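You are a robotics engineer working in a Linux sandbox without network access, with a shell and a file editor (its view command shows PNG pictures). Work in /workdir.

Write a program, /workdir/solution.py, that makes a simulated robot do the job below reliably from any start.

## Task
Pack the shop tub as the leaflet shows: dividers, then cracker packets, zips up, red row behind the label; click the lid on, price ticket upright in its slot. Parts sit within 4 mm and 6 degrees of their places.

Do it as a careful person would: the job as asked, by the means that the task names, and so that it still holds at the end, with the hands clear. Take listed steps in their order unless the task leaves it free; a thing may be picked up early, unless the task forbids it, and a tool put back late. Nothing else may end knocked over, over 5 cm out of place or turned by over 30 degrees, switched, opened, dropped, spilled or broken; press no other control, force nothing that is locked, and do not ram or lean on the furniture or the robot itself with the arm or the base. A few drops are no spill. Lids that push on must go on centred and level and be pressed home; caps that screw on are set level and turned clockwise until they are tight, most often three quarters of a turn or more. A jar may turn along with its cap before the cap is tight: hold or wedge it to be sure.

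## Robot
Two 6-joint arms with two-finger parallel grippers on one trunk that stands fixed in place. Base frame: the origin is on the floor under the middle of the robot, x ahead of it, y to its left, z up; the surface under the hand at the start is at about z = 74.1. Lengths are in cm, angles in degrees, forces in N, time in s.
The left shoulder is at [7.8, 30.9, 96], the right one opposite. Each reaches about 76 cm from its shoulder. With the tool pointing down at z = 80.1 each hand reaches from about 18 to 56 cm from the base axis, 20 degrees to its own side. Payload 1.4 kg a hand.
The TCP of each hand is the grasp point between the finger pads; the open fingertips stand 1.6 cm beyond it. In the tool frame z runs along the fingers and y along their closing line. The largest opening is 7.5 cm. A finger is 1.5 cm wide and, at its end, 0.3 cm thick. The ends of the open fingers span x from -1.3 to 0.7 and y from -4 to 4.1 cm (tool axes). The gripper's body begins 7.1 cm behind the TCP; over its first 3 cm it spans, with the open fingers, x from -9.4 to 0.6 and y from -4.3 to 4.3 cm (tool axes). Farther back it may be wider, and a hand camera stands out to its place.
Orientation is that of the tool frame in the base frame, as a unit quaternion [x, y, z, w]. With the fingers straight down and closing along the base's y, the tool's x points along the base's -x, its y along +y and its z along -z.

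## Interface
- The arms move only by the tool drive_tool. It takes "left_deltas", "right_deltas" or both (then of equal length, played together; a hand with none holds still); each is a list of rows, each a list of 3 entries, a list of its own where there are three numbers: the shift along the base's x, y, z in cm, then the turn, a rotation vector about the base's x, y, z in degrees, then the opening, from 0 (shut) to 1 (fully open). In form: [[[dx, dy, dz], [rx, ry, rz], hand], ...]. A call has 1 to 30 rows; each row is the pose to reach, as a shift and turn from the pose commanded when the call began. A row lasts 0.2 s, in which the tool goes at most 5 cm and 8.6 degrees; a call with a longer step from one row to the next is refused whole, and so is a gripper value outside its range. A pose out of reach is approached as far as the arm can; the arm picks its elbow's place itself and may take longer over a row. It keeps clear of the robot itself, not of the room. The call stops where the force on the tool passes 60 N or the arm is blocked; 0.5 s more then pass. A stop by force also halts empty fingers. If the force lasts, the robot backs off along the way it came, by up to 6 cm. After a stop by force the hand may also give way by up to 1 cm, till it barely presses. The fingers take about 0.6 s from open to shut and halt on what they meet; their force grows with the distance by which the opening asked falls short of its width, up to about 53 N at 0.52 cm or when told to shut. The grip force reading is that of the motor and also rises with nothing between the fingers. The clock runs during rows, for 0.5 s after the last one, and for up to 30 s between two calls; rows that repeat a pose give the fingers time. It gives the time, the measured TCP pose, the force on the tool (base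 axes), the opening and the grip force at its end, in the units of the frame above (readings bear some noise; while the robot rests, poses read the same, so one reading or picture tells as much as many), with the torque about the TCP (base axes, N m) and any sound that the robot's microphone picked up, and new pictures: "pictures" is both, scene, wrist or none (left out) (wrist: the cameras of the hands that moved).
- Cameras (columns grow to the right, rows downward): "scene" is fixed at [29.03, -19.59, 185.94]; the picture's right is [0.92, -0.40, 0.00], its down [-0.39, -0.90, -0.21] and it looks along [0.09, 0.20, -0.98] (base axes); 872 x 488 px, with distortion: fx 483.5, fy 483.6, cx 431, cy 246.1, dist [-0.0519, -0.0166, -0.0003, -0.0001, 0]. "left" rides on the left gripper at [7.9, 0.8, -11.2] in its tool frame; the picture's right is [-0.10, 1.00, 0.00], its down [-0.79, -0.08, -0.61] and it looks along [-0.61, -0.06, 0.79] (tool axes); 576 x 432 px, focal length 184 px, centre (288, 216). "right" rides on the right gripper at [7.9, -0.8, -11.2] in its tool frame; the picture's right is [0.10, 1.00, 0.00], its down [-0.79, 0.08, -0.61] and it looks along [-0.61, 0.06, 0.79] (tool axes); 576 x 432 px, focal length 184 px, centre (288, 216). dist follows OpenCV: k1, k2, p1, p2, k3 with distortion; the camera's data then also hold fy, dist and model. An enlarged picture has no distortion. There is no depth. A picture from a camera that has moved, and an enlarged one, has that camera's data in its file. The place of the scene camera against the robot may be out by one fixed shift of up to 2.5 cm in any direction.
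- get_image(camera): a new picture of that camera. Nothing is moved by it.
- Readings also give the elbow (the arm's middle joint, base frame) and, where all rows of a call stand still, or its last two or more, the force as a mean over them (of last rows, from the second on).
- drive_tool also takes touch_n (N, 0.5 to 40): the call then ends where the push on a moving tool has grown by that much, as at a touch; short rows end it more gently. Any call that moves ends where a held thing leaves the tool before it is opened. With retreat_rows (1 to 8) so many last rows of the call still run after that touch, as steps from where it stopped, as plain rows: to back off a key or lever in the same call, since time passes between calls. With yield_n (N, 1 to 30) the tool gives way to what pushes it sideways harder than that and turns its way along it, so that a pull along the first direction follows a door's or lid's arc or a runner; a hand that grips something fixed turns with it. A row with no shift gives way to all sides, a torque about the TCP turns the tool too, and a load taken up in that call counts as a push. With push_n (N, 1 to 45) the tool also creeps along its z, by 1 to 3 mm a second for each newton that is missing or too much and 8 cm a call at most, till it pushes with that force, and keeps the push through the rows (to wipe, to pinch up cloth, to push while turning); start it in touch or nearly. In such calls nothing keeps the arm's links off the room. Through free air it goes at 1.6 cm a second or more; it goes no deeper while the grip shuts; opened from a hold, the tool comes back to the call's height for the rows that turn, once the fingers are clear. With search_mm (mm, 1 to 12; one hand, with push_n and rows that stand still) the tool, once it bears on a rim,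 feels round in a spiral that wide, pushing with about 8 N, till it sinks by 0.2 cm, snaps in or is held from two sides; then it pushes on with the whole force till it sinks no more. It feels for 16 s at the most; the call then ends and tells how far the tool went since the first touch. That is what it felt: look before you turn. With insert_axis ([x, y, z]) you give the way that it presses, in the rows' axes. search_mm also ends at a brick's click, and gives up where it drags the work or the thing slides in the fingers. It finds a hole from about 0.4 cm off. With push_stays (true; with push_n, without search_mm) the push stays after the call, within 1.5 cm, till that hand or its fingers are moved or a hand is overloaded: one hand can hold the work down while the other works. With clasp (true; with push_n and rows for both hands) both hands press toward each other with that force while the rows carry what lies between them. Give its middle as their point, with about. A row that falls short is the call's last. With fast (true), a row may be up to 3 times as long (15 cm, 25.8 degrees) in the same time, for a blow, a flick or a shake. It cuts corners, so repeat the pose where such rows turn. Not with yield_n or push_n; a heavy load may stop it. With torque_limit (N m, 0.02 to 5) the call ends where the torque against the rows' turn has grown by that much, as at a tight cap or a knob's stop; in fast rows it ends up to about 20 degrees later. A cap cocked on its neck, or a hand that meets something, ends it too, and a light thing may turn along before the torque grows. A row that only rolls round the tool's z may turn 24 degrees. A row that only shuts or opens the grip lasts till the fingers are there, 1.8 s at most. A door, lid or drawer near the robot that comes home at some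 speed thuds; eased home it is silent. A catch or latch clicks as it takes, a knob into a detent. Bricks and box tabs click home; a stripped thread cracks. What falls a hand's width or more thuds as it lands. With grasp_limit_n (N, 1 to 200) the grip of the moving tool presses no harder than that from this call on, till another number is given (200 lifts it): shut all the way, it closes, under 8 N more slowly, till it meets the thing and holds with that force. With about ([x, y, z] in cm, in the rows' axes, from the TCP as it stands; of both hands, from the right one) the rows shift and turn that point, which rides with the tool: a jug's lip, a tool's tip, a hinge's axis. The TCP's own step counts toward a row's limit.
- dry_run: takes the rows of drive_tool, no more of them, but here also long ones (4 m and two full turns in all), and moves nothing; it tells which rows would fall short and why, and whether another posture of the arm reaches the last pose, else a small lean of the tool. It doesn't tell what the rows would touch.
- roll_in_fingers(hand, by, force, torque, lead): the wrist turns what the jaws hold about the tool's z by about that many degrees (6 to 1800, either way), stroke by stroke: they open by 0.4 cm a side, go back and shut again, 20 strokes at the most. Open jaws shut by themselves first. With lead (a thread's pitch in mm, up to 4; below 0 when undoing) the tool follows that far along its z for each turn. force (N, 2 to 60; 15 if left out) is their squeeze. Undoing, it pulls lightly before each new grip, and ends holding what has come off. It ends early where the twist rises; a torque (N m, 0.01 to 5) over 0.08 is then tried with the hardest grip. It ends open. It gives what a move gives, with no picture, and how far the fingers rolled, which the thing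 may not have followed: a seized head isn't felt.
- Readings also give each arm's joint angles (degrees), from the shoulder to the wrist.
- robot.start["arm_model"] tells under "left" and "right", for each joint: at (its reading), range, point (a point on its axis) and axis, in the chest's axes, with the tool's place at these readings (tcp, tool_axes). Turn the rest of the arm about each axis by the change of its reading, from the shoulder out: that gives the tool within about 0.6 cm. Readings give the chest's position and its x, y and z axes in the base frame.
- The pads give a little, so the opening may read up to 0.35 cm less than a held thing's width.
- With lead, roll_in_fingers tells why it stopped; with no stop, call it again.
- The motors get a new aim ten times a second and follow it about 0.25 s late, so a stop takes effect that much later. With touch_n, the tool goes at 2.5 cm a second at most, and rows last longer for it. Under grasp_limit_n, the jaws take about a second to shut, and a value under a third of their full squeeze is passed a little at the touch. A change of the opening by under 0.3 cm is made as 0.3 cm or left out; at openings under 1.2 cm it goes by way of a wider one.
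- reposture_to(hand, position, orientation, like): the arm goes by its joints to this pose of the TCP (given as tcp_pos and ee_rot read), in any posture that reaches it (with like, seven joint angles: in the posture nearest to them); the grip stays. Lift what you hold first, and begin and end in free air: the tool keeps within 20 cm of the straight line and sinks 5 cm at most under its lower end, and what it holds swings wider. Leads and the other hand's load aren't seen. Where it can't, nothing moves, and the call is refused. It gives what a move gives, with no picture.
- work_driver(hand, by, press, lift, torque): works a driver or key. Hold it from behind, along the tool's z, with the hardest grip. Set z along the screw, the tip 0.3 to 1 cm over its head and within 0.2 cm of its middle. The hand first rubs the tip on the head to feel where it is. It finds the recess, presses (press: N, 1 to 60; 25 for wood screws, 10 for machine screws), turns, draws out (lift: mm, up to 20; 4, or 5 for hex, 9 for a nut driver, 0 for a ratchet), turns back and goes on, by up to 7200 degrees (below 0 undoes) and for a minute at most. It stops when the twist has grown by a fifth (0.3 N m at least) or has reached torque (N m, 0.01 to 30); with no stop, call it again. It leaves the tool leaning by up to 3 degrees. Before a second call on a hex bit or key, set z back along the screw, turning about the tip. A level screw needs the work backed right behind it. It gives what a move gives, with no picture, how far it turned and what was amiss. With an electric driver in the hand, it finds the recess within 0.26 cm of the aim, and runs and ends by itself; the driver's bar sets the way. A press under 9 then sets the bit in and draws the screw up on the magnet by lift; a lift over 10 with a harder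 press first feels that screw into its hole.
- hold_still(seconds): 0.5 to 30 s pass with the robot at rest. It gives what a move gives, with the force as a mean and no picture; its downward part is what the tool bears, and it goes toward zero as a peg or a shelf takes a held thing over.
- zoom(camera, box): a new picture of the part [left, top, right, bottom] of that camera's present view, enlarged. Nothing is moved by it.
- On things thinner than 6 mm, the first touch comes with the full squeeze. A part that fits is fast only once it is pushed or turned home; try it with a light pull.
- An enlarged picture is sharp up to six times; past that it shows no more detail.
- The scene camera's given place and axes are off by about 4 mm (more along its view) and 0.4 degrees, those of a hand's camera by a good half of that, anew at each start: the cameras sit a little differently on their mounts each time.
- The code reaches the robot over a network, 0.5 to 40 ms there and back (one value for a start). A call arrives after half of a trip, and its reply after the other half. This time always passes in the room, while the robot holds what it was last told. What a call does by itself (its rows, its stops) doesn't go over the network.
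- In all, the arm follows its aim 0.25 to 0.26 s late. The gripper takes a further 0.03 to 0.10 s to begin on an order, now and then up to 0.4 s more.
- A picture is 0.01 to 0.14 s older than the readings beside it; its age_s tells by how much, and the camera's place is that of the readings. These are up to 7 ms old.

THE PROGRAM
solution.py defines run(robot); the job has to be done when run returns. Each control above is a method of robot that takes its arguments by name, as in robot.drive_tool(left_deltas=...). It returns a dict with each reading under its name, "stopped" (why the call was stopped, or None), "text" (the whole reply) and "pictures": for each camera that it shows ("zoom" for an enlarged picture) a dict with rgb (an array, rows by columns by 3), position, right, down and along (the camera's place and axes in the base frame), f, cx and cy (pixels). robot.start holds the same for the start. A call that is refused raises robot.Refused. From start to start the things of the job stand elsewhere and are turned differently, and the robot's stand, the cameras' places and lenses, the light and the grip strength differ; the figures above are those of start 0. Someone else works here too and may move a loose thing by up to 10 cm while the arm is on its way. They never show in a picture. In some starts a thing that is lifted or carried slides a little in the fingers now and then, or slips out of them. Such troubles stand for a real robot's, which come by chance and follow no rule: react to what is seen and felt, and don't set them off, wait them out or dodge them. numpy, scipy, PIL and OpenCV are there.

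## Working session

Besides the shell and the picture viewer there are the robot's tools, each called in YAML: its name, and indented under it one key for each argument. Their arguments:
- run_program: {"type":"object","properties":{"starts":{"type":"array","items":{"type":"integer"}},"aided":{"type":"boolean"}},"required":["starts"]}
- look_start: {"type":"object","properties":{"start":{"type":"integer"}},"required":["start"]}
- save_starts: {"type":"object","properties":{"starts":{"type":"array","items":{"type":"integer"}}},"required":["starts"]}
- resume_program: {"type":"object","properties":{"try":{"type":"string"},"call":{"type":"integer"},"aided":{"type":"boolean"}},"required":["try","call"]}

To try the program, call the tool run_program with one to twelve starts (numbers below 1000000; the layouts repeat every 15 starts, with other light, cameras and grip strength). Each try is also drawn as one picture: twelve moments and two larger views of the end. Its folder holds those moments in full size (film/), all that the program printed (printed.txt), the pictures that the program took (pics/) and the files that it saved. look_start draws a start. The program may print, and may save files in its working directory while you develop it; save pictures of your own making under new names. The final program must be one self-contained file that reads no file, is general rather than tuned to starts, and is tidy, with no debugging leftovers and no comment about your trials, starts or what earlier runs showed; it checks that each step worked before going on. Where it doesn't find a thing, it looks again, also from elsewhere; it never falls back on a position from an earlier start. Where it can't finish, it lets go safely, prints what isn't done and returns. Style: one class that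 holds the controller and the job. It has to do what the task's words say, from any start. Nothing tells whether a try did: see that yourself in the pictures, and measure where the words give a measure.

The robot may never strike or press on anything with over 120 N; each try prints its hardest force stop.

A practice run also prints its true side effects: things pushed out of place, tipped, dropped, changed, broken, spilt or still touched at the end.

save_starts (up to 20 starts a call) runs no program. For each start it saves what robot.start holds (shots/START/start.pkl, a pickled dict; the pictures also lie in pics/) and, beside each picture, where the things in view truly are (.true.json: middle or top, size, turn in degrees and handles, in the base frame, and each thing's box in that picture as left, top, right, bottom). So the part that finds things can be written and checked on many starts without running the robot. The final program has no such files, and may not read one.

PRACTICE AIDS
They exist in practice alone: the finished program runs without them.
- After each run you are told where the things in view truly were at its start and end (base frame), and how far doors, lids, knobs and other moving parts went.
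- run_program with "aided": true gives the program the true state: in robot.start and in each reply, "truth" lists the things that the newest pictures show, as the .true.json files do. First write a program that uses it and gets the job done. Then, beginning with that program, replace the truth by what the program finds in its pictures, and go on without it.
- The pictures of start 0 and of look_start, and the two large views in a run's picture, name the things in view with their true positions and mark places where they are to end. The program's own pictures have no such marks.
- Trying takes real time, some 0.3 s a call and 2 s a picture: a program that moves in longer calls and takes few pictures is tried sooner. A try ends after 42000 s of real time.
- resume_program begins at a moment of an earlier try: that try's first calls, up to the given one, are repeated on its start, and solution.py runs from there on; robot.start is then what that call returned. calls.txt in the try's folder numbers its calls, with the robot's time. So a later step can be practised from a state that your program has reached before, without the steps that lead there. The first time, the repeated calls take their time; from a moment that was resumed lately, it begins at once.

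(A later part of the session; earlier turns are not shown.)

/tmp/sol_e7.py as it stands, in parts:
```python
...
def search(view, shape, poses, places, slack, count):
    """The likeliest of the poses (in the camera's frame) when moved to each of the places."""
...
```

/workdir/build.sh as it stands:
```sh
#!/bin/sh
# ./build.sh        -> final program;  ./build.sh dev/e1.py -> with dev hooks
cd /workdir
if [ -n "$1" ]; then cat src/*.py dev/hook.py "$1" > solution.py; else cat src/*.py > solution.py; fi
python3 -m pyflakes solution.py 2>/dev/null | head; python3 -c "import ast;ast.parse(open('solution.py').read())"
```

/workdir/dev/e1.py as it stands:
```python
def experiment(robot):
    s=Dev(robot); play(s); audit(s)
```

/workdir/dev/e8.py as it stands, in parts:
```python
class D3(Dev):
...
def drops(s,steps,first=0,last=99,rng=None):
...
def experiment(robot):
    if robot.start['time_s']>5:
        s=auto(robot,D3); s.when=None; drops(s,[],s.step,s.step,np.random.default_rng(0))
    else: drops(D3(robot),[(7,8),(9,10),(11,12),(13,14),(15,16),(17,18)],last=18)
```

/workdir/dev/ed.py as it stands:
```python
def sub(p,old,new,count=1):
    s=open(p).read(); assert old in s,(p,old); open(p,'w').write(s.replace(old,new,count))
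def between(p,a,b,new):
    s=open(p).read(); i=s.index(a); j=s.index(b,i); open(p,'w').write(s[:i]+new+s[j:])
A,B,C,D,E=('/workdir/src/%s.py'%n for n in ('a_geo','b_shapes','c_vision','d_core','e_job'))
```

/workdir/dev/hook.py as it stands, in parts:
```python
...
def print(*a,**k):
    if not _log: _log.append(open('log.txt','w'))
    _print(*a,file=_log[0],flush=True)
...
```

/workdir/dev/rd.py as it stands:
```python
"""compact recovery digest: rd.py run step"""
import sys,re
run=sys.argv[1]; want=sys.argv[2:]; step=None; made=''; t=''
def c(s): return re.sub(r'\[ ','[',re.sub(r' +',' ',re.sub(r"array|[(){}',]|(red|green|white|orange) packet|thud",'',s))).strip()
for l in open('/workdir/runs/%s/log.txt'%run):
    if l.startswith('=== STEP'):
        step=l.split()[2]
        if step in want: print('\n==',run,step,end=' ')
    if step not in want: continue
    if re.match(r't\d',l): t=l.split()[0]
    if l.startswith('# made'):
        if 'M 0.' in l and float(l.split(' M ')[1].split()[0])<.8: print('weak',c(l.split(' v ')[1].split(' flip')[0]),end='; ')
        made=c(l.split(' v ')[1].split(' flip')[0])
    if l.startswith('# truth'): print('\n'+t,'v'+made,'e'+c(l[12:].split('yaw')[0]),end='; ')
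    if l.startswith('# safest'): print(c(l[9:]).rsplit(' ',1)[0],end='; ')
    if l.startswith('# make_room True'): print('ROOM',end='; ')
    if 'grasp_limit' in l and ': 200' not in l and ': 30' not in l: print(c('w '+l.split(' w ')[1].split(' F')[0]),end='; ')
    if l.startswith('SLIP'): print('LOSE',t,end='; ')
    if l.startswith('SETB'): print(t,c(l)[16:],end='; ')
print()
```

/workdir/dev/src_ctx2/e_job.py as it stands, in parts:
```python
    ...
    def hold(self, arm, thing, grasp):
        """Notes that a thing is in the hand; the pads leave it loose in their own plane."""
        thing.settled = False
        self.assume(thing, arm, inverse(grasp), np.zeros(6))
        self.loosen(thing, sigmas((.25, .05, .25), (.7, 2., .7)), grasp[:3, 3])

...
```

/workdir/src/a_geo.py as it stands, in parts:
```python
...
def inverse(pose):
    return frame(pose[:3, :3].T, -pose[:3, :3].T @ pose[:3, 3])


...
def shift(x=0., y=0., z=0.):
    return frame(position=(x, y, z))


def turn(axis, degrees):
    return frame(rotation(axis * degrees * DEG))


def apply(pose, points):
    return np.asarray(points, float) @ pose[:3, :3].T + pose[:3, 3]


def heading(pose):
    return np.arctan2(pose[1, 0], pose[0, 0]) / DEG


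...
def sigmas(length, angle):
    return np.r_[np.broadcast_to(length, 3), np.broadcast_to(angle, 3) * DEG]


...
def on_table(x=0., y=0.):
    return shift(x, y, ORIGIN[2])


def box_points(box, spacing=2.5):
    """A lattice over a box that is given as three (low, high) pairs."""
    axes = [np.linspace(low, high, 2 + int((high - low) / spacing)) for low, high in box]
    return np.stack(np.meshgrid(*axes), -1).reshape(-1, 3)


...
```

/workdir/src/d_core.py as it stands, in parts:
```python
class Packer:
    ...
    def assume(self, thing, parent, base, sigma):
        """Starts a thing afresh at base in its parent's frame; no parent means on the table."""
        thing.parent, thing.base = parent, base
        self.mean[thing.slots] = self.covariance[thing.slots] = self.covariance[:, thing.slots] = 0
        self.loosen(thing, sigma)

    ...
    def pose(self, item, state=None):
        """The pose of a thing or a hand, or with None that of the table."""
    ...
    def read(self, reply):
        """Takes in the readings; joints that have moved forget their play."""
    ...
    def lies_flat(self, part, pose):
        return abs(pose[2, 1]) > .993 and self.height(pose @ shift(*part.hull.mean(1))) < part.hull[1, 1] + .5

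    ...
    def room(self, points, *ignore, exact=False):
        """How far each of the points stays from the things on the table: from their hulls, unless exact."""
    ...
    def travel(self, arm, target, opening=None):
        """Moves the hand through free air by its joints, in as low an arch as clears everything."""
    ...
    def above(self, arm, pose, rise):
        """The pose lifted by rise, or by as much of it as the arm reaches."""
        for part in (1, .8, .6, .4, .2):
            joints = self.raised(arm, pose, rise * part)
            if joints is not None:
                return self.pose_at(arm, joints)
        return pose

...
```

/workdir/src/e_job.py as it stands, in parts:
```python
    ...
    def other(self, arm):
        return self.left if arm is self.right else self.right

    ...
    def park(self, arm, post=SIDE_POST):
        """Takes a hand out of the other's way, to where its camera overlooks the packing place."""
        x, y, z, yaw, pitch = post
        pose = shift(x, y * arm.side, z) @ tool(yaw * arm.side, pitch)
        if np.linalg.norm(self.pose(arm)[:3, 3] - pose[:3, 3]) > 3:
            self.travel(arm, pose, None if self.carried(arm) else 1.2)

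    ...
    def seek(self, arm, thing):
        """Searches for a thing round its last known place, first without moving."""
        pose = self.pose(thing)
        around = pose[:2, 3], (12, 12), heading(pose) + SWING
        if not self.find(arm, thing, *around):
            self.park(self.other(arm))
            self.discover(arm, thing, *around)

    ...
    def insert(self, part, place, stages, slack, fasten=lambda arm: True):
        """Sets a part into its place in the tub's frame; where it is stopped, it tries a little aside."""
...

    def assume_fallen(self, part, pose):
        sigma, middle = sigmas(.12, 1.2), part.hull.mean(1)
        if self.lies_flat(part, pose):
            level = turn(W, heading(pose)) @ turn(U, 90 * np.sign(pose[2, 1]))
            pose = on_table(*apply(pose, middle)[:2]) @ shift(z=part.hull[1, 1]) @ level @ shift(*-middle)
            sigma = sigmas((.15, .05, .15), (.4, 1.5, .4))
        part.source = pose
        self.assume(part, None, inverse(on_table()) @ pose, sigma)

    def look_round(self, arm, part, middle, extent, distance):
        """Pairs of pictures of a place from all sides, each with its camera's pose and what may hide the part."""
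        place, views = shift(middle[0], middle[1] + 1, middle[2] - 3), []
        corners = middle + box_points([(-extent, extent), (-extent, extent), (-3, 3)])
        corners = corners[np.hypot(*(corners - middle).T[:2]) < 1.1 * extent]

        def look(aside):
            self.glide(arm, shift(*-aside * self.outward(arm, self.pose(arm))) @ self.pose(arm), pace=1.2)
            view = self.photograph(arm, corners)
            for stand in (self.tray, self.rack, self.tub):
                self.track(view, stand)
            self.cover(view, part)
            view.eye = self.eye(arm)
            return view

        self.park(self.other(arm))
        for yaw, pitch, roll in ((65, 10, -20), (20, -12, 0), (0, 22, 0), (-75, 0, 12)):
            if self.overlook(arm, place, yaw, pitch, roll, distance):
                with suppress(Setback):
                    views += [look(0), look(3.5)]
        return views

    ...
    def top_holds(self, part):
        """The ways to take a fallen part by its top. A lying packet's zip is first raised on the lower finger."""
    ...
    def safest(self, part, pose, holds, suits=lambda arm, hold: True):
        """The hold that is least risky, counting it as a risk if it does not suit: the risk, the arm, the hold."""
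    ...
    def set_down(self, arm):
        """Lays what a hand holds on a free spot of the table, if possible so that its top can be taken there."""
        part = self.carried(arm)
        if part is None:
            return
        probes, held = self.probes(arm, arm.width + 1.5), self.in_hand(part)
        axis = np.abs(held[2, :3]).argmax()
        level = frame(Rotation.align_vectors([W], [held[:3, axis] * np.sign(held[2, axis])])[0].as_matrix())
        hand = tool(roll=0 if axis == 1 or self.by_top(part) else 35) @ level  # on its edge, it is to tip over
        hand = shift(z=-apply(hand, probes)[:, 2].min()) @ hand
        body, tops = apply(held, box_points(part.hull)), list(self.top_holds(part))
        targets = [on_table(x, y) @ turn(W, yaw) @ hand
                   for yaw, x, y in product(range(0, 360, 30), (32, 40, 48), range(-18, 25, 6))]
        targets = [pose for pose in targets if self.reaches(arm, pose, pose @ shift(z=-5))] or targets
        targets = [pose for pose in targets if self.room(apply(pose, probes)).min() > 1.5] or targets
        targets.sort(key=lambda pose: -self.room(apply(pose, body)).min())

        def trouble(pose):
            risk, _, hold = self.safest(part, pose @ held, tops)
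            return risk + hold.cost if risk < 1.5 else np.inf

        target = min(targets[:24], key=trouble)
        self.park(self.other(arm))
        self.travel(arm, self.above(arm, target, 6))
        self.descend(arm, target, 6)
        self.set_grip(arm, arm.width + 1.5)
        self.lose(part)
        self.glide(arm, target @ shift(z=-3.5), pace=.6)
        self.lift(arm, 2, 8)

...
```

```bash
cd /workdir && grep audit runs/136_start178/log.txt | grep -v "tilt 0.0"; grep audit runs/132_start178/log.txt | grep -v "tilt 0.0"; for r in 134_start181 135_start177 136_start178 137_start181; do s=$(grep -m1 "=== STEP" runs/$r/log.txt | cut -d' ' -f3); python3 dev/rd.py $r $s | cut -c1-200; done; python3 dev/rd.py 132_start178 7 8 11 12 | cut -c1-200; grep -h "AUDIT" runs/*/log.txt | grep -E "pac12 0" | cut -d';' -f1 | sort | uniq -c | sort -k6 | tail -12
```

```text
  audit green cracker packet [22.35 14.78  0.27] yaw 7.0 tilt 8.0
  audit white cracker packet [14.92 15.9   0.27] yaw 7.0 tilt 10.0
  audit white cracker packet [22.88  7.14  0.27] yaw 7.0 tilt 9.0
  audit long divider [ 0.05 -0.04  0.  ] yaw 0.0 tilt 1.0
  audit green cracker packet [12.84 -6.51 -3.63] yaw -24.0 tilt 90.0
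  audit green cracker packet [22.35 14.78  0.27] yaw 7.0 tilt 8.0
  audit white cracker packet [14.92 15.9   0.27] yaw 7.0 tilt 10.0
  audit white cracker packet [22.88  7.14  0.27] yaw 7.0 tilt 9.0
  audit long divider [ 0.05 -0.04  0.  ] yaw 0.0 tilt 1.0

== 134_start181 7 risk 2.2 left cost 2.17 op 2.8 [-2.4 0. 2.3] z [-0.01 -0.82 -0.57]; w 1.92 g 2.5; LOSE t466.3; 
t589.0 v127 [30.4 25.4 75.2] yaw 61 tilt 89 M 1.48 e[-0.2 0. 0. ]; risk 0.0 left cost 2.20 op 6.4 [0. -0.9 3.6] z [-0. -0. -1.]; w 5.1 g 3.5; LOSE t622.2; 
t749.8 v146 [47.2 18.1 75.1] yaw 91 tilt 89 M 1.61 e[-0.3 0.2 -0. ]; risk 0.5 left cost 0.90 op 2.0 [0. -1. 9.] z [0.79 -0.25 -0.55]; w 0.08 g 27.3; w 0.08 g 28.5; 

== 135_start177 10 weak 139 [43. -4. 83.6] yaw -34 tilt 74 M 0.17; weak 143 [40.5 -5.7 89.6] yaw -116 tilt 52 M 0.20; weak 151 [41.6 -1.6 84.3] yaw 131 tilt 109 M 0.19; weak 159 [44.8 4.1 82.1] yaw -6
t898.7 v174 [34.7 -27. 75.1] yaw 116 tilt 90 M 1.58 e[-0.1 -0.1 -0.1]; risk 0.5 right cost 1.68 op 2.0 [0. -1.1 8.8] z [0.57 0.43 -0.7 ]; w 0.04 g 54.0; w 0.04 g 53.6; 

== 136_start178 13 risk 0.0 right cost 2.00 op 2.8 [2.4 0. 2.3] z [-0.05 0.49 -0.87]; w 1.85 g 3.2; LOSE t1470.5; 
t1600.9 v287 [32.9 -20.2 75.1] yaw 175 tilt 90 M 1.46 e[-0.3 -0. -0. ]; risk 0.5 right cost 0.90 op 2.0 [0. -1. 9.] z [0.33 0.77 -0.55]; w 0.1 g 27.6; w 0.1 g 27.5; 

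== 137_start181 17 risk 0.0 right cost 2.20 op 6.4 [0. -0.9 3.6] z [0. -0. -1.]; w 5.16 g 1.3; LOSE t2385.7; 
t2508.3 v450 [31.3 -18. 75.1] yaw 90 tilt 90 M 1.60 e[-0. -0. -0.1]; risk 0.0 right cost 2.45 op 6.4 [-0. -0.9 3.1] z [-0.26 -0. -0.97]; w 5.02 g 6.6; LOSE t2542.0; 
t2673.6 v469 [47.8 1.1 75. ] yaw -1 tilt 89 M 1.56 e[-0. 0.2 -0.1]; risk 0.5 left cost 0.90 op 2.0 [0. -1. 9.] z [0.25 -0.79 -0.55]; w 0.03 g 59.8; w 0.03 g 59.3; 

== 132_start178 7 w 0.07 g 57.7; LOSE t307.1; 
t407.6 v100 [46.7 -19.2 78.9] yaw 84 tilt 12 M 1.36 e[-0.1 -0. 0.1]; risk 0.0 right cost 0.00 op 2.0 [0. 0. 9.5] z [0.22 0.23 -0.95]; w 0.08 g 32.9; w 0.08 g 33.6; 
== 132_start178 8 w 0.07 g 58.0; 
== 132_start178 11 w 0.07 g 26.4; 
== 132_start178 12 w 0.07 g 58.0; LOSE t1124.7; 
t1230.5 v237 [57.1 -26.8 78.8] yaw -84 tilt 2 M 1.60 e[-0.2 0. -0.1]; risk 0.0 right cost 0.40 op 2.0 [0. 0. 9.5] z [0.16 -0.23 -0.96]; w 0.07 g 27.1; w 0.07 g 27.4; 
      1 AUDIT pac12 0.42 y1 t0
      1 AUDIT pac12 0.61 y1 t0
      2 AUDIT pac12 0.20 y1 t0
      2 AUDIT pac12 0.28 y1 t0
      2 AUDIT pac12 0.29 y1 t0
      2 AUDIT pac12 0.31 y1 t0
      2 AUDIT pac12 0.34 y1 t0
      3 AUDIT pac12 0.22 y1 t0
      4 AUDIT pac12 0.27 y1 t0
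      5 AUDIT pac12 0.32 y1 t0
      1 AUDIT pac12 0.38 y2 t11
      1 AUDIT pac12 0.79 y1 t4
```

```bash
cd /workdir && cat > /tmp/p.py <<'E'
import sys; sys.path.insert(0,'dev')
from ed import *
between(E,"    def assume_fallen(","    def look_round(",'''    def laid_flat(self, part, pose):
        middle, level = part.hull.mean(1), turn(W, heading(pose)) @ turn(U, 90 * np.sign(pose[2, 1]))
        return on_table(*apply(pose, middle)[:2]) @ shift(z=part.hull[1, 1]) @ level @ shift(*-middle)

    def assume_fallen(self, part, pose):
        part.source, sigma = pose, sigmas(.12, 1.2)
        if self.lies_flat(part, pose):
            part.source, sigma = self.laid_flat(part, pose), sigmas((.15, .05, .15), (.4, 1.5, .4))
        self.assume(part, None, inverse(on_table()) @ part.source, sigma)

''')
sub(E,'''        body, tops = apply(held, box_points(part.hull)), list(self.top_holds(part))
''','''        body, tops = apply(held, box_points(part.hull)), [hold for hold in self.top_holds(part) if hold.cost < 1.2]
''')
between(E,'''        targets.sort(key=lambda pose: -self.room(apply(pose, body)).min())''',"        self.park(self.other(arm))\n        self.travel(arm, self.above(arm, target, 6))",'''        targets.sort(key=lambda pose: -min(self.room(apply(pose, body)).min(), 4) - pose[0, 3] / 20)
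        easy = (pose for pose in targets[:100] if self.safest(part, self.laid_flat(part, pose @ held), tops)[0] < 1)
        target = next(easy, targets[0])
''')
E
python3 /tmp/p.py && python3 dev/lint.py | tail -1; grep -H "AUDIT pac12 0.[4-9]" runs/*/log.txt | cut -c1-120; for r in $(grep -l "AUDIT pac12 0.[4-9]" runs/*/log.txt); do grep "audit.*packet" $r | awk '{print}' | python3 -c "
import sys,re
for l in sys.stdin:
    v=[float(x) for x in re.search(r'\[(.*)\]',l).group(1).split()]
    if (v[0]**2+v[1]**2)**.5>.3 or abs(v[2])>.25: print(l.strip())
"; done
```

```text
2002 lines
runs/068_start144/log.txt:AUDIT pac12 0.79 y1 t4; div5 0.08 y1 t2; tic1 0.16 y0 t0;
runs/068_start160/log.txt:AUDIT pac12 0.42 y1 t0; div5 0.18 y1 t0; tic1 0.19 y0 t0;
runs/093_start164/log.txt:AUDIT pac12 0.40 y1 t0; div5 0.18 y1 t1; tic1 0.20 y0 t0;
runs/093_start175/log.txt:AUDIT pac12 0.61 y1 t0; div5 0.19 y1 t0; tic1 0.21 y0 t0;
audit green cracker packet [-0.17 -0.77 -0.02] yaw -1.0 tilt 4.0
audit orange cracker packet [0.31 0.01 0.06] yaw 0.0 tilt 0.0
audit green cracker packet [0.29 0.3  0.06] yaw 0.0 tilt 0.0
audit red cracker packet [0.12 0.32 0.17] yaw 0.0 tilt 0.0
audit white cracker packet [ 0.28 -0.22  0.17] yaw 0.0 tilt 0.0
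audit orange cracker packet [0.61 0.01 0.06] yaw -1.0 tilt 0.0
```

```bash
cd /workdir && python3 dev/rd.py 093_start175 10 11 12 | cut -c1-200; python3 dev/rd.py 068_start144 13 14 15 | cut -c1-200; awk '/=== STEP 10/,/=== STEP 13/' runs/093_start175/log.txt | grep -E "miss|STEP|drop|made" | cut -c1-130; echo; awk '/=== STEP 13/,/=== STEP 16/' runs/068_start144/log.txt | grep -E "miss|STEP|drop|made|SLIP" | cut -c1-130; grep "audit" runs/068_start144/log.txt | cut -c9-80
```

```text
== 093_start175 10 w 0.07; 
== 093_start175 11 w 0.07; 
== 093_start175 12 w 0.08; LOSE t618.8; 
t715.0 v174 [53.9 5.8 74.8] yaw -177 tilt 92 M 1.35 e[0.2 0.4 -0.2]; risk 2.1 right cost 1.95 op 6.4 [0. 0.5 2.4] z [-0.02 0.68 -0.74]; 
t840.4 v189 [53.8 5.6 74.9] yaw -175 tilt 90 M 1.73 e[0.1 0.2 -0.1]; risk 1.4 right cost 2.65 op 6.4 [0. 0.5 2.4] z [-0.05 0.71 -0.7 ]; w 4.86; LOSE t892.9; 
t969.4 v204 [53.7 5.6 75.2] yaw -173 tilt 88 M 1.32 e[-0. 0.1 0.2]; risk 0.7 right cost 2.10 op 6.4 [0.3 0.7 2.8] z [0.05 0.55 -0.84]; 
t1092.8 v219 [53.9 5.8 74.8] yaw -175 tilt 89 M 1.55 e[0.2 0.2 -0.2]; risk 3.5 left cost 2.53 op 6.4 [0.3 0.9 5.3] z [0.19 -0.23 -0.95]; risk 0.0 left cost 0.21 op 0.0 [-3.5 1.5 0.1] z [0.35 -0.61 -0.
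t1236.9 v235 [47.8 11.4 74.9] yaw 172 tilt 90 M 1.52 e[0.2 0.2 -0.1]; risk 0.0 left cost 1.92 op 6.4 [0. 0.9 2.1] z [-0.07 0. -1. ]; w 4.61; w 0.07; 

== 068_start144 13 w 0.04; 
== 068_start144 14 w 0.0; LOSE t861.2; weak 229 [48. -29.9 78.1] yaw -71 tilt 26 M 0.77; 
t1086.2 v245 [48. -29.8 78. ] yaw -68 tilt 24 M 0.87 e[-0.7 -0.2 -0.6]; risk 1.4 right cost 1.47 op 1.1 [0. 0. 9.5] z [0.2 -0.34 -0.92]; w 0.07; 
== 068_start144 15 w 0.04; 
=== STEP 10 orange packet
   miss [-0.08  0.01  0.07 -0.2   0.1   0.19] own [-0.04 -0.01  0.06 -0.04  0.1  -0.06]
   miss [ 0.02 -0.13  0.05  0.49 -0.3  -0.2 ] own [-0.04 -0.01  0.05 -0.04  0.09 -0.06]
   miss [ 0.27 -0.15 -0.08 -0.23 -0.31 -0.23] own [-0.04 -0.01  0.05 -0.05  0.09 -0.06]
   miss [ 0.04  0.1   0.06  0.07 -0.02  0.13] own [-0.04 -0.01  0.05 -0.05  0.09 -0.06]
   miss [0. 0. 0. 0. 0. 0.] own [0. 0. 0. 0. 0. 0.]
=== STEP 11 orange packet
   miss [-0.05 -0.12  0.11 -0.22 -0.14 -0.25] own [-0.09 -0.03  0.06 -0.18 -0.06 -0.21]
   miss [0.08 0.07 0.13 0.26 0.   0.17] own [-0.09 -0.03  0.06 -0.18 -0.05 -0.21]
   miss [ 0.23  0.2   0.19  0.19 -0.11  0.13] own [-0.09 -0.03  0.06 -0.18 -0.05 -0.21]
   miss [ 0.07 -0.06  0.03 -0.17 -0.    0.16] own [-0.09 -0.03  0.06 -0.18 -0.05 -0.21]
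   miss [0. 0. 0. 0. 0. 0.] own [0. 0. 0. 0. 0. 0.]
=== STEP 12 orange packet
# drop (1, 0.65)
# made out orange packet v 168 [53.3  5.2 75.5] yaw 4 tilt 88 M 1.13 flip 1.13 next 0.00 256s
# made out orange packet v 174 [53.9  5.8 74.8] yaw -177 tilt 92 M 1.35 flip 1.35 next 0.00 99s
   miss [  2.67  18.48   0.65  73.53 -67.85 -66.45] own [0. 0. 0. 0. 0. 0.]
   miss [ -2.67 -18.48   0.65  68.45  74.17  69.8 ] own [0. 0. 0. 0. 0. 0.]
# made out orange packet v 183 [53.8  5.5 74.9] yaw -175 tilt 90 M 1.61 flip 1.61 next 0.00 99s
# made out orange packet v 189 [53.8  5.6 74.9] yaw -175 tilt 90 M 1.73 flip 1.73 next 0.00 51s
   miss [  2.88  18.46   0.59  71.6  -65.18 -66.08] own [0. 0. 0. 0. 0. 0.]
   miss [ -2.88 -18.46   0.59  66.32  72.84  72.77] own [0. 0. 0. 0. 0. 0.]
# made out orange packet v 198 [53.9  5.7 74.8] yaw -175 tilt 89 M 1.59 flip 1.59 next 0.00 67s
# made out orange packet v 204 [53.7  5.6 75.2] yaw -173 tilt 88 M 1.32 flip 1.32 next 0.00 31s
   miss [  2.72  18.45   0.7   67.66 -64.48 -61.61] own [0. 0. 0. 0. 0. 0.]
   miss [ -2.72 -18.45   0.7   67.44  70.77  79.06] own [0. 0. 0. 0. 0. 0.]
# made out orange packet v 213 [53.9  5.7 74.9] yaw -174 tilt 89 M 1.67 flip 1.67 next 0.00 35s
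# made out orange packet v 219 [53.9  5.8 74.8] yaw -175 tilt 89 M 1.55 flip 1.55 next 0.00 33s
   miss [  2.59  18.57   0.45  70.03 -65.64 -64.05] own [0. 0. 0. 0. 0. 0.]
   miss [ -2.59 -18.57   0.45  67.53  72.05  75.07] own [0. 0. 0. 0. 0. 0.]
# made out orange packet v 227 [47.8 11.  74.8] yaw 170 tilt 84 M 1.33 flip 1.33 next 0.00 27s
# made out orange packet v 235 [47.8 11.4 74.9] yaw 172 tilt 90 M 1.52 flip 1.52 next 0.00 30s
   miss [ -2.89  11.62   0.64  62.91 -76.51 -71.89] own [0. 0. 0. 0. 0. 0.]
   miss [  2.89 -11.62   0.64  75.42  62.02  66.34] own [0. 0. 0. 0. 0. 0.]
   miss [ 0.28 -0.15 -0.01 -0.17 -0.14 -0.13] own [-0.15  0.04 -0.28  0.2  -0.67  0.24]
   miss [ 0.01  0.12 -0.35  0.14 -1.21  0.93] own [-0.05  0.06 -0.46  0.32 -1.53  0.86]
   miss [-0.02 -0.03  0.18  0.08 -0.15  0.35] own [-0.05  0.06 -0.47  0.35 -1.6   0.93]
   miss [-0.13  0.01 -0.31  0.24  0.73 -0.29] own [-0.05  0.06 -0.47  0.36 -1.61  0.96]
   miss [-0.1   0.01  0.2  -0.28  0.06  0.13] own [-0.05  0.06 -0.47  0.36 -1.61  0.96]
   miss [0. 0. 0. 0. 0. 0.] own [0. 0. 0. 0. 0. 0.]
=== STEP 13 green packet

=== STEP 13 green packet
   miss [-0.08 -0.13  0.01 -0.6  -0.1  -0.32] own [-0.03 -0.05 -0.24 -0.28 -0.99 -0.41]
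   miss [ 0.08 -0.02  0.14 -0.02  0.11 -0.08] own [-0.03 -0.05 -0.25 -0.27 -1.   -0.41]
   miss [-0.04 -0.03 -0.01 -0.03  0.28  0.39] own [-0.03 -0.05 -0.25 -0.27 -1.01 -0.41]
   miss [-0.14 -0.14  0.1   0.14  0.04 -0.16] own [-0.03 -0.05 -0.25 -0.27 -1.01 -0.41]
   miss [0. 0. 0. 0. 0. 0.] own [0. 0. 0. 0. 0. 0.]
=== STEP 14 green packet
SLIP at step 14 green packet t 861.2 [ 48.89 -29.47  74.55 -68.8 ]
# made out green packet v 221 [ 48.  -29.9  78. ] yaw -69 tilt 25 M 0.88 flip 0.88 next 0.00 171s
# made out green packet v 229 [ 48.  -29.9  78.1] yaw -71 tilt 26 M 0.77 flip 0.77 next 0.00 105s
# made out green packet v 237 [ 47.9 -29.9  78.1] yaw -69 tilt 24 M 0.99 flip 0.99 next 0.00 67s
# made out green packet v 245 [ 48.  -29.8  78. ] yaw -68 tilt 24 M 0.87 flip 0.87 next 0.00 47s
   miss [27.67 10.79 -0.14 23.5   6.09 20.91] own [0. 0. 0. 0. 0. 0.]
   miss [ -27.67  -10.79   -0.14    8.49  -32.77 -155.61] own [0. 0. 0. 0. 0. 0.]
   miss [ 0.02  0.14  0.01 -0.28 -0.29  0.37] own [ 0.08 -0.3   0.23 -1.78 -0.55 -0.3 ]
   miss [ 0.1  -0.1  -0.02 -0.24 -0.13  0.19] own [ 0.08 -0.3   0.23 -1.78 -0.56 -0.31]
   miss [-0.01 -0.02  0.03  0.09  0.13  0.14] own [ 0.08 -0.31  0.23 -1.79 -0.56 -0.31]
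   miss [ 0.07 -0.11  0.08 -0.34 -0.26 -0.36] own [ 0.08 -0.31  0.23 -1.79 -0.56 -0.31]
   miss [0. 0. 0. 0. 0. 0.] own [0. 0. 0. 0. 0. 0.]
=== STEP 15 green packet
   miss [ 0.02 -0.08 -0.14  0.14 -0.13  0.21] own [ 0.16 -0.01  0.03 -0.04 -0.74  0.02]
   miss [-0.11 -0.13 -0.02 -0.02  0.44 -0.16] own [ 0.16 -0.01  0.03 -0.05 -0.74  0.01]
   miss [ 0.    0.05 -0.06  0.18 -0.04 -0.14] own [ 0.16 -0.01  0.03 -0.05 -0.74  0.01]
   miss [ 0.06 -0.12  0.14 -0.15 -0.24 -0.17] own [ 0.16 -0.01  0.03 -0.05 -0.74  0.01]
   miss [0. 0. 0. 0. 0. 0.] own [0. 0. 0. 0. 0. 0.]
=== STEP 16 white packet
red cracker packet [0.04 0.01 0.08] yaw -1.0 tilt 0.0
red cracker packet [0.02 0.12 0.08] yaw 0.0 tilt 0.0
red cracker packet [-0.13 -0.11  0.08] yaw 0.0 tilt 0.0
orange cracker packet [-0.12  0.08  0.08] yaw 0.0 tilt 0.0
orange cracker packet [ 0.11 -0.08  0.08] yaw 0.0 tilt 0.0
orange cracker packet [ 0.04 -0.1   0.08] yaw -1.0 tilt 0.0
green cracker packet [-0.17 -0.77 -0.02] yaw -1.0 tilt 4.0
green cracker packet [ 0.08 -0.03  0.08] yaw -1.0 tilt 0.0
green cracker packet [0.03 0.12 0.08] yaw -1.0 tilt 0.0
white cracker packet [0.13 0.11 0.08] yaw 0.0 tilt 0.0
white cracker packet [-0.01 -0.03  0.08] yaw 0.0 tilt 0.0
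white cracker packet [0.16 0.08 0.08] yaw 0.0 tilt 0.0
short divider [ 0.08 -0.01  0.01] yaw 0.0 tilt 0.0
short divider [-0.08  0.01  0.01] yaw 0.0 tilt 0.0
long divider [ 0.   -0.    0.01] yaw 0.0 tilt 0.0
long divider [0.   0.   0.01] yaw 0.0 tilt 2.0
long divider [-0.    0.    0.01] yaw -1.0 tilt 0.0
price ticket [-0.1   0.   -0.12] yaw 0.0 tilt 0.0
```

```bash
cd /workdir && for r in runs/13[2-7]_*; do rm -rf $r/pics $r/v[0-9]* $r/o[0-9]* $r/hunt[0-9]*; done; du -sh /workdir; tail -5 dev/e2.py; tail -5 dev/e5.py; tail -4 dev/e6.py; python3 - <<'E'
s=open('/workdir/dev/e8.py').read()
i=s.index('    else: drops(')
open('/workdir/dev/e2.py','w').write(s[:i]+"    else: drops(D3(robot),[(2,3),(4,5,6)],last=6)\n")
open('/workdir/dev/e5.py','w').write(s[:i]+"    else: drops(D3(robot),[(7,8,9,10),(11,12,13,14),(15,16,17,18),(20,),(21,)])\n")
E
./build.sh dev/e2.py
```

```text
3.5G	/workdir
def say(*a):
    print(*a)
    if not a[0].startswith(('SLIP','SETB')): _print(*a)
def experiment(robot):
    drops(D3(robot),[(2,3),(4,5,6)],last=6)
    if not a[0].startswith(('SLIP','SETB')): _print(*a)
def experiment(robot):
    if robot.start['time_s']>5:
        s=auto(robot,D3); s.when=None; drops(s,[],s.step,s.step,np.random.default_rng(0))
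    else: drops(D3(robot),[(7,8),(9,10),(11,12),(13,14),(15,16),(17,18),(20,),(21,)])
def experiment(robot):
    if robot.start['time_s']>5:
        s=auto(robot,D3); s.when=None; drops(s,[],s.step,s.step,np.random.default_rng(0))
    else: drops(D3(robot),[range(7,19)])
```

run_program:
  starts: [182,183,184,185,186,187]
  aided: true

```text
start 182: the program ran to its end; ended at 1258 s after 590 calls; force stops 0; side effects: none; picture: runs/138_start182/film.png
truly, at the start (base frame, cm): shop tub middle [53.9, -7.1, 79.5], turned -110.0 degrees; red cracker packet middle [47.9, -34.3, 79.5], turned -65.0 degrees; red cracker packet middle [53.6, -24.0, 79.5], turned -65.0 degrees; red cracker packet middle [46.5, -42.4, 79.5], turned -65.0 degrees; orange cracker packet middle [40.7, -30.2, 79.5], turned -65.0 degrees; orange cracker packet middle [59.4, -36.3, 79.5], turned -65.0 degrees; orange cracker packet middle [52.2, -32.2, 79.5], turned -65.0 degrees; green cracker packet middle [49.3, -26.1, 79.5], turned -65.0 degrees; green cracker packet middle [43.6, -36.3, 79.5], turned -65.0 degrees; green cracker packet middle [55.1, -38.3, 79.5], turned -65.0 degrees; white cracker packet middle [56.5, -30.2, 79.5], turned -65.0 degrees; white cracker packet middle [45.0, -28.1, 79.5], turned -65.0 degrees; white cracker packet middle [50.8, -40.4, 79.5], turned -65.0 degrees; short divider middle [48.8, 22.9, 78.0], turned -97.0 degrees; short divider middle [51.2, 22.6, 78.0], turned -97.0 degrees; long divider middle [53.7, 22.3, 78.0], turned -97.0 degrees
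truly, at the end (base frame, cm): shop tub middle [37.7, -1.6, 79.5], turned -91.0 degrees; red cracker packet middle [47.9, -34.3, 79.5], turned -65.0 degrees; red cracker packet middle [53.6, -24.0, 79.5], turned -65.0 degrees; red cracker packet middle [46.5, -42.4, 79.5], turned -65.0 degrees; orange cracker packet middle [40.7, -30.2, 79.5], turned -65.0 degrees; orange cracker packet middle [59.4, -36.3, 79.5], turned -65.0 degrees; orange cracker packet middle [52.2, -32.2, 79.5], turned -65.0 degrees; green cracker packet middle [49.3, -26.1, 79.5], turned -65.0 degrees; green cracker packet middle [43.6, -36.3, 79.5], turned -65.0 degrees; green cracker packet middle [55.1, -38.3, 79.5], turned -65.0 degrees; white cracker packet middle [56.5, -30.2, 79.5], turned -65.0 degrees; white cracker packet middle [45.0, -28.1, 79.5], turned -65.0 degrees; white cracker packet middle [50.8, -40.4, 79.5], turned -65.0 degrees; short divider middle [37.6, -4.6, 77.8], turned -1.0 degrees; short divider middle [37.7, 1.5, 77.8], turned -1.0 degrees; long divider middle [40.5, -1.6, 77.8], turned -91.0 degrees
3:192s 6:836s
AUDIT pac12 37.62 y26 t0; div3 0.18 y0 t0;
real 1670 s

start 183: the program ran to its end; ended at 1261 s after 585 calls; force stops 0; side effects: none; picture: runs/138_start183/film.png
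truly, at the start (base frame, cm): shop tub middle [57.9, 5.0, 78.4], turned -95.0 degrees; red cracker packet middle [50.2, -17.9, 78.4], turned -96.0 degrees; red cracker packet middle [60.8, -12.0, 78.4], turned -96.0 degrees; red cracker packet middle [44.5, -24.4, 78.4], turned -96.0 degrees; orange cracker packet middle [46.0, -10.4, 78.4], turned -96.0 degrees; orange cracker packet middle [59.3, -26.0, 78.4], turned -96.0 degrees; orange cracker packet middle [55.1, -18.5, 78.4], turned -96.0 degrees; green cracker packet middle [55.9, -11.5, 78.4], turned -96.0 degrees; green cracker packet middle [45.3, -17.4, 78.4], turned -96.0 degrees; green cracker packet middle [54.4, -25.5, 78.4], turned -96.0 degrees; white cracker packet middle [60.1, -19.0, 78.4], turned -96.0 degrees; white cracker packet middle [51.0, -10.9, 78.4], turned -96.0 degrees; white cracker packet middle [49.5, -24.9, 78.4], turned -96.0 degrees; short divider middle [45.9, 32.4, 76.8], turned -118.0 degrees; short divider middle [48.2, 31.2, 76.8], turned -118.0 degrees; long divider middle [50.4, 30.0, 76.8], turned -118.0 degrees
truly, at the end (base frame, cm): shop tub middle [32.4, -1.0, 78.4], turned -89.0 degrees; red cracker packet middle [50.2, -17.9, 78.4], turned -96.0 degrees; red cracker packet middle [60.8, -12.0, 78.4], turned -96.0 degrees; red cracker packet middle [44.5, -24.4, 78.4], turned -96.0 degrees; orange cracker packet middle [46.0, -10.4, 78.4], turned -96.0 degrees; orange cracker packet middle [59.3, -26.0, 78.4], turned -96.0 degrees; orange cracker packet middle [55.1, -18.5, 78.4], turned -96.0 degrees; green cracker packet middle [55.9, -11.5, 78.4], turned -96.0 degrees; green cracker packet middle [45.3, -17.4, 78.4], turned -96.0 degrees; green cracker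 packet middle [54.4, -25.5, 78.4], turned -96.0 degrees; white cracker packet middle [60.1, -19.0, 78.4], turned -96.0 degrees; white cracker packet middle [51.0, -10.9, 78.4], turned -96.0 degrees; white cracker packet middle [49.5, -24.9, 78.4], turned -96.0 degrees; short divider middle [32.6, -4.2, 76.6], turned -179.0 degrees; short divider middle [34.9, 18.1, 73.5], turned 0.0 degrees; long divider middle [50.4, 30.0, 76.8], turned -118.0 degrees
3:1127s FAIL
AUDIT pac12 33.00 y7 t0; div3 33.51 y29 t90;
real 1620 s

start 184: the program ran to its end; ended at 656 s after 343 calls; force stops 0; side effects: none; picture: runs/138_start184/film.png
truly, at the start (base frame, cm): shop tub middle [53.6, -2.4, 78.6], turned -71.0 degrees; red cracker packet middle [53.7, -30.5, 78.6], turned -60.0 degrees; red cracker packet middle [58.5, -19.9, 78.6], turned -60.0 degrees; red cracker packet middle [53.0, -38.7, 78.6], turned -60.0 degrees; orange cracker packet middle [46.3, -27.1, 78.6], turned -60.0 degrees; orange cracker packet middle [65.3, -31.5, 78.6], turned -60.0 degrees; orange cracker packet middle [57.8, -28.1, 78.6], turned -60.0 degrees; green cracker packet middle [54.5, -22.3, 78.6], turned -60.0 degrees; green cracker packet middle [49.7, -32.9, 78.6], turned -60.0 degrees; green cracker packet middle [61.2, -33.9, 78.6], turned -60.0 degrees; white cracker packet middle [61.9, -25.7, 78.6], turned -60.0 degrees; white cracker packet middle [50.4, -24.7, 78.6], turned -60.0 degrees; white cracker packet middle [57.1, -36.3, 78.6], turned -60.0 degrees; short divider middle [42.9, 23.7, 77.1], turned -74.0 degrees; short divider middle [45.3, 24.4, 77.1], turned -74.0 degrees; long divider middle [47.7, 25.1, 77.1], turned -74.0 degrees
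truly, at the end (base frame, cm): shop tub middle [38.0, -0.8, 78.6], turned -90.0 degrees; red cracker packet middle [53.7, -30.5, 78.6], turned -60.0 degrees; red cracker packet middle [58.5, -19.9, 78.6], turned -60.0 degrees; red cracker packet middle [53.0, -38.7, 78.6], turned -60.0 degrees; orange cracker packet middle [46.3, -27.1, 78.6], turned -60.0 degrees; orange cracker packet middle [65.3, -31.5, 78.6], turned -60.0 degrees; orange cracker packet middle [57.8, -28.1, 78.6], turned -60.0 degrees; green cracker packet middle [54.5, -22.3, 78.6], turned -60.0 degrees; green cracker packet middle [49.7, -32.9, 78.6], turned -60.0 degrees; green cracker packet middle [61.2, -33.9, 78.6], turned -60.0 degrees; white cracker packet middle [61.9, -25.7, 78.6], turned -60.0 degrees; white cracker packet middle [50.4, -24.7, 78.6], turned -60.0 degrees; white cracker packet middle [57.1, -36.3, 78.6], turned -60.0 degrees; short divider middle [38.0, -3.9, 76.9], turned 1.0 degrees; short divider middle [37.9, 2.2, 76.9], turned 1.0 degrees; long divider middle [40.9, -0.8, 76.9], turned -90.0 degrees
3:177s 5:244s
AUDIT pac12 38.53 y30 t0; div3 0.18 y1 t1;
real 1019 s

start 185: the program ran to its end; ended at 569 s after 295 calls; force stops 0; side effects: none; picture: runs/138_start185/film.png
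truly, at the start (base frame, cm): shop tub middle [56.7, -12.3, 79.4], turned -128.0 degrees; red cracker packet middle [40.5, -39.0, 79.4], turned -72.0 degrees; red cracker packet middle [47.8, -29.2, 79.4], turned -72.0 degrees; red cracker packet middle [38.0, -47.2, 79.4], turned -72.0 degrees; orange cracker packet middle [33.6, -33.8, 79.4], turned -72.0 degrees; orange cracker packet middle [52.2, -42.7, 79.4], turned -72.0 degrees; orange cracker packet middle [45.3, -37.4, 79.4], turned -72.0 degrees; green cracker packet middle [43.1, -30.7, 79.4], turned -72.0 degrees; green cracker packet middle [35.8, -40.5, 79.4], turned -72.0 degrees; green cracker packet middle [47.4, -44.2, 79.4], turned -72.0 degrees; white cracker packet middle [50.0, -35.9, 79.4], turned -72.0 degrees; white cracker packet middle [38.4, -32.2, 79.4], turned -72.0 degrees; white cracker packet middle [42.7, -45.7, 79.4], turned -72.0 degrees; short divider middle [46.0, 25.1, 77.7], turned -128.0 degrees; short divider middle [48.0, 23.5, 77.7], turned -128.0 degrees; long divider middle [50.1, 21.9, 77.7], turned -128.0 degrees
truly, at the end (base frame, cm): shop tub middle [38.0, -0.8, 79.4], turned -90.0 degrees; red cracker packet middle [40.5, -39.0, 79.4], turned -72.0 degrees; red cracker packet middle [47.8, -29.2, 79.4], turned -72.0 degrees; red cracker packet middle [38.0, -47.2, 79.4], turned -72.0 degrees; orange cracker packet middle [33.6, -33.8, 79.4], turned -72.0 degrees; orange cracker packet middle [52.2, -42.7, 79.4], turned -72.0 degrees; orange cracker packet middle [45.3, -37.4, 79.4], turned -72.0 degrees; green cracker packet middle [43.1, -30.7, 79.4], turned -72.0 degrees; green cracker packet middle [35.8, -40.5, 79.4], turned -72.0 degrees; green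 cracker packet middle [47.4, -44.2, 79.4], turned -72.0 degrees; white cracker packet middle [50.0, -35.9, 79.4], turned -72.0 degrees; white cracker packet middle [38.4, -32.2, 79.4], turned -72.0 degrees; white cracker packet middle [42.7, -45.7, 79.4], turned -72.0 degrees; short divider middle [38.0, -4.0, 77.5], turned 180.0 degrees; short divider middle [38.0, 2.4, 77.5], turned 180.0 degrees; long divider middle [41.0, -0.9, 77.5], turned 90.0 degrees
2:195s 6:144s
AUDIT pac12 39.06 y18 t0; div3 0.10 y0 t1;
real 881 s

start 186: the program ran to its end; ended at 630 s after 316 calls; force stops 0; side effects: none; picture: runs/138_start186/film.png
truly, at the start (base frame, cm): shop tub middle [58.0, -6.0, 79.6], turned -117.0 degrees; red cracker packet middle [50.3, -31.1, 79.6], turned -129.0 degrees; red cracker packet middle [62.1, -31.9, 79.6], turned -129.0 degrees; red cracker packet middle [42.2, -33.4, 79.6], turned -129.0 degrees; orange cracker packet middle [50.9, -22.7, 79.6], turned -129.0 degrees; orange cracker packet middle [53.4, -42.5, 79.6], turned -129.0 degrees; orange cracker packet middle [54.0, -34.2, 79.6], turned -129.0 degrees; green cracker packet middle [58.4, -28.9, 79.6], turned -129.0 degrees; green cracker packet middle [46.5, -28.1, 79.6], turned -129.0 degrees; green cracker packet middle [49.7, -39.5, 79.6], turned -129.0 degrees; white cracker packet middle [57.8, -37.2, 79.6], turned -129.0 degrees; white cracker packet middle [54.6, -25.8, 79.6], turned -129.0 degrees; white cracker packet middle [45.9, -36.4, 79.6], turned -129.0 degrees; short divider middle [48.2, 20.0, 78.0], turned -78.0 degrees; short divider middle [50.7, 20.5, 78.0], turned -78.0 degrees; long divider middle [53.1, 21.0, 78.0], turned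 -78.0 degrees
truly, at the end (base frame, cm): shop tub middle [37.4, -1.5, 79.6], turned -91.0 degrees; red cracker packet middle [50.3, -31.1, 79.6], turned -129.0 degrees; red cracker packet middle [62.1, -31.9, 79.6], turned -129.0 degrees; red cracker packet middle [42.2, -33.4, 79.6], turned -129.0 degrees; orange cracker packet middle [50.9, -22.7, 79.6], turned -129.0 degrees; orange cracker packet middle [53.4, -42.5, 79.6], turned -129.0 degrees; orange cracker packet middle [54.0, -34.2, 79.6], turned -129.0 degrees; green cracker packet middle [58.4, -28.9, 79.6], turned -129.0 degrees; green cracker packet middle [46.5, -28.1, 79.6], turned -129.0 degrees; green cracker packet middle [49.7, -39.5, 79.6], turned -129.0 degrees; white cracker packet middle [57.8, -37.2, 79.6], turned -129.0 degrees; white cracker packet middle [54.6, -25.8, 79.6], turned -129.0 degrees; white cracker packet middle [45.9, -36.4, 79.6], turned -129.0 degrees; short divider middle [37.3, -4.7, 77.8], turned -1.0 degrees; short divider middle [37.4, 1.5, 77.8], turned -1.0 degrees; long divider middle [40.3, -1.6, 77.8], turned -91.0 degrees
2:203s 5:188s
AUDIT pac12 39.09 y38 t0; div3 0.20 y0 t1;
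real 975 s

start 187: the program ran to its end; ended at 809 s after 403 calls; force stops 0; side effects: none; picture: runs/138_start187/film.png
truly, at the start (base frame, cm): shop tub middle [51.4, 5.0, 78.2], turned -84.0 degrees; red cracker packet middle [43.1, -22.9, 78.2], turned -105.0 degrees; red cracker packet middle [54.0, -18.8, 78.2], turned -105.0 degrees; red cracker packet middle [36.8, -28.1, 78.2], turned -105.0 degrees; orange cracker packet middle [40.3, -15.1, 78.2], turned -105.0 degrees; orange cracker packet middle [50.6, -31.8, 78.2], turned -105.0 degrees; orange cracker packet middle [47.7, -24.1, 78.2], turned -105.0 degrees; green cracker packet middle [49.5, -17.6, 78.2], turned -105.0 degrees; green cracker packet middle [38.6, -21.6, 78.2], turned -105.0 degrees; green cracker packet middle [46.0, -30.6, 78.2], turned -105.0 degrees; white cracker packet middle [52.3, -25.3, 78.2], turned -105.0 degrees; white cracker packet middle [44.9, -16.4, 78.2], turned -105.0 degrees; white cracker packet middle [41.4, -29.4, 78.2], turned -105.0 degrees; short divider middle [40.0, 38.5, 76.7], turned -85.0 degrees; short divider middle [42.5, 38.7, 76.7], turned -85.0 degrees; long divider middle [44.9, 39.0, 76.7], turned -85.0 degrees
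truly, at the end (base frame, cm): shop tub middle [36.4, 0.6, 78.2], turned -88.0 degrees; red cracker packet middle [43.1, -22.9, 78.2], turned -105.0 degrees; red cracker packet middle [54.0, -18.8, 78.2], turned -105.0 degrees; red cracker packet middle [36.8, -28.1, 78.2], turned -105.0 degrees; orange cracker packet middle [40.3, -15.1, 78.2], turned -105.0 degrees; orange cracker packet middle [50.6, -31.8, 78.2], turned -105.0 degrees; orange cracker packet middle [47.7, -24.1, 78.2], turned -105.0 degrees; green cracker packet middle [49.5, -17.6, 78.2], turned -105.0 degrees; green cracker packet middle [38.6, -21.6, 78.2], turned -105.0 degrees; green cracker packet middle [46.0, -30.6, 78.2], turned -105.0 degrees; white cracker packet middle [52.3, -25.3, 78.2], turned -105.0 degrees; white cracker packet middle [44.9, -16.4, 78.2], turned -105.0 degrees; white cracker packet middle [41.4, -29.4, 78.2], turned -105.0 degrees; short divider middle [36.6, -2.4, 76.5], turned 1.0 degrees; short divider middle [36.4, 3.6, 76.5], turned 1.0 degrees; long divider middle [39.3, 0.6, 76.5], turned -89.0 degrees
2:198s 5:373s
AUDIT pac12 31.03 y17 t0; div3 0.16 y1 t1;
real 1202 s
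```

```bash
cd /workdir; python3 dev/rd.py 138_start183 3 | cut -c1-250; python3 dev/rd.py 138_start182 6 | cut -c1-250;  python3 dev/rd.py 138_start187 5 | cut -c1-250
```

```text
== 138_start183 3 LOSE t146.7; 
t269.0 v56 [51.4 10.4 74.1] yaw -168 tilt 90 M 0.93 e[-0. -0.1 0. ]; risk 6.0 left cost 1.20 op 6.3 [4.4 -1.5 2.6] z [0. 0. -1.]; w 5.36 g 16.6; LOSE t289.0; 
t405.5 v75 [51. 10.5 74.2] yaw 10 tilt 91 M 1.13 e[-0. 0. 0.]; risk 6.0 left cost 1.20 op 6.3 [-4.4 1.5 2.6] z [0. -0. -1.]; w 5.37 g 17.1; LOSE t433.8; 
t539.6 v92 [52.2 6. 74.1] yaw 0 tilt 90 M 1.13 e[-0. -0. 0.]; risk 6.0 left cost 1.90 op 6.3 [-4.4 1.5 2.6] z [0. 0. -1.]; risk 0.0 left cost 0.05 op 0.0 [3.2 2.3 7.7] z [0.25 -0.43 -0.87]; 
t677.5 v110 [49.9 10.4 74.1] yaw 7 tilt 90 M 1.13 e[0. -0.1 0. ]; risk 6.0 left cost 1.90 op 6.3 [-4.4 1.5 2.6] z [0. -0. -1.]; ROOM; 
t801.3 v129 [50. 10.4 74.1] yaw 7 tilt 90 M 1.13 e[0. -0. 0.]; risk 6.0 left cost 1.45 op 6.3 [4. 1.7 2.6] z [0.26 0.03 -0.97]; risk 0.0 left cost 0.05 op 0.0 [4.5 2.3 7.4] z [0.43 -0.25 -0.87]; 
t935.7 v147 [49.9 10.7 74.1] yaw 8 tilt 90 M 1.13 e[-0. -0. 0.]; risk 6.0 left cost 1.45 op 6.3 [4. 1.7 2.6] z [0.26 0.04 -0.97]; w 5.36 g 16.6; LOSE t970.0; 
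t1090.6 v166 [36.1 18. 74.2] yaw -1 tilt 90 M 1.13 e[0.1 0. 0. ]; risk 1.0 right cost 1.45 op 6.3 [-4.8 1.8 2.6] z [0.26 -0. -0.97]; 
t1237.4 v185 [36. 17.9 74.2] yaw -0 tilt 90 M 1.13 e[0. 0. 0.]; risk 1.0 right cost 2.15 op 6.3 [-4.8 1.8 2.6] z [0.26 -0. -0.97]; t1260.7 imeoutError; 

== 138_start182 6 LOSE t430.9; 
t550.4 v105 [55.9 22.8 75.9] yaw 83 tilt 89 M 1.13 e[15.7 23.6 -1.2]; risk 6.0 left cost 1.20 op 6.3 [-4.4 -1.5 2.6] z [-0.01 0. -1. ]; w 5.17 g 16.7; LOSE t582.2; 
t700.1 v124 [34.3 22. 74.2] yaw 60 tilt 88 M 1.11 e[-5.9 23. -3. ]; risk 6.0 left cost 1.20 op 6.3 [4.4 -1.5 2.6] z [0. -0. -1.]; w 5.17 g 16.6; LOSE t738.7; 
t849.8 v143 [27.6 18. 74.3] yaw 1 tilt 89 M 1.12 e[-12.6 19.1 -3. ]; risk 6.0 left cost 1.45 op 6.3 [-4. -1.8 2.6] z [-0.26 -0. -0.97]; w 5.16 g 17.1; LOSE t892.3; 
t1011.3 v162 [34. 21.5 74.2] yaw 60 tilt 88 M 1.16 e[-6.2 22.5 -3. ]; risk 6.0 left cost 1.20 op 6.3 [4.4 -1.5 2.6] z [-0. -0. -1.]; w 5.16 g 16.8; LOSE t1058.0; 
t1175.0 v181 [34.2 21.9 74.2] yaw -121 tilt 92 M 1.16 e[-5.8 23. -3. ]; risk 0.0 left cost 1.45 op 6.3 [-4.8 -1.8 2.6] z [-0.13 -0.22 -0.97]; w 5.16 g 17.3; 

== 138_start187 5 LOSE t401.0; 
t531.0 v101 [49.1 26.6 74.2] yaw 116 tilt 92 M 1.05 e[9.7 25. -3. ]; risk 4.2 left cost 1.45 op 6.3 [4.8 1.8 2.6] z [0.11 -0.23 -0.97]; ROOM; 
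t673.2 v119 [49.2 26.6 74.1] yaw 116 tilt 91 M 1.18 e[9.7 25. -3. ]; risk 0.1 left cost 1.45 op 6.3 [4.8 1.8 2.6] z [0.11 -0.23 -0.97]; w 5.13 g 17.1; 
```

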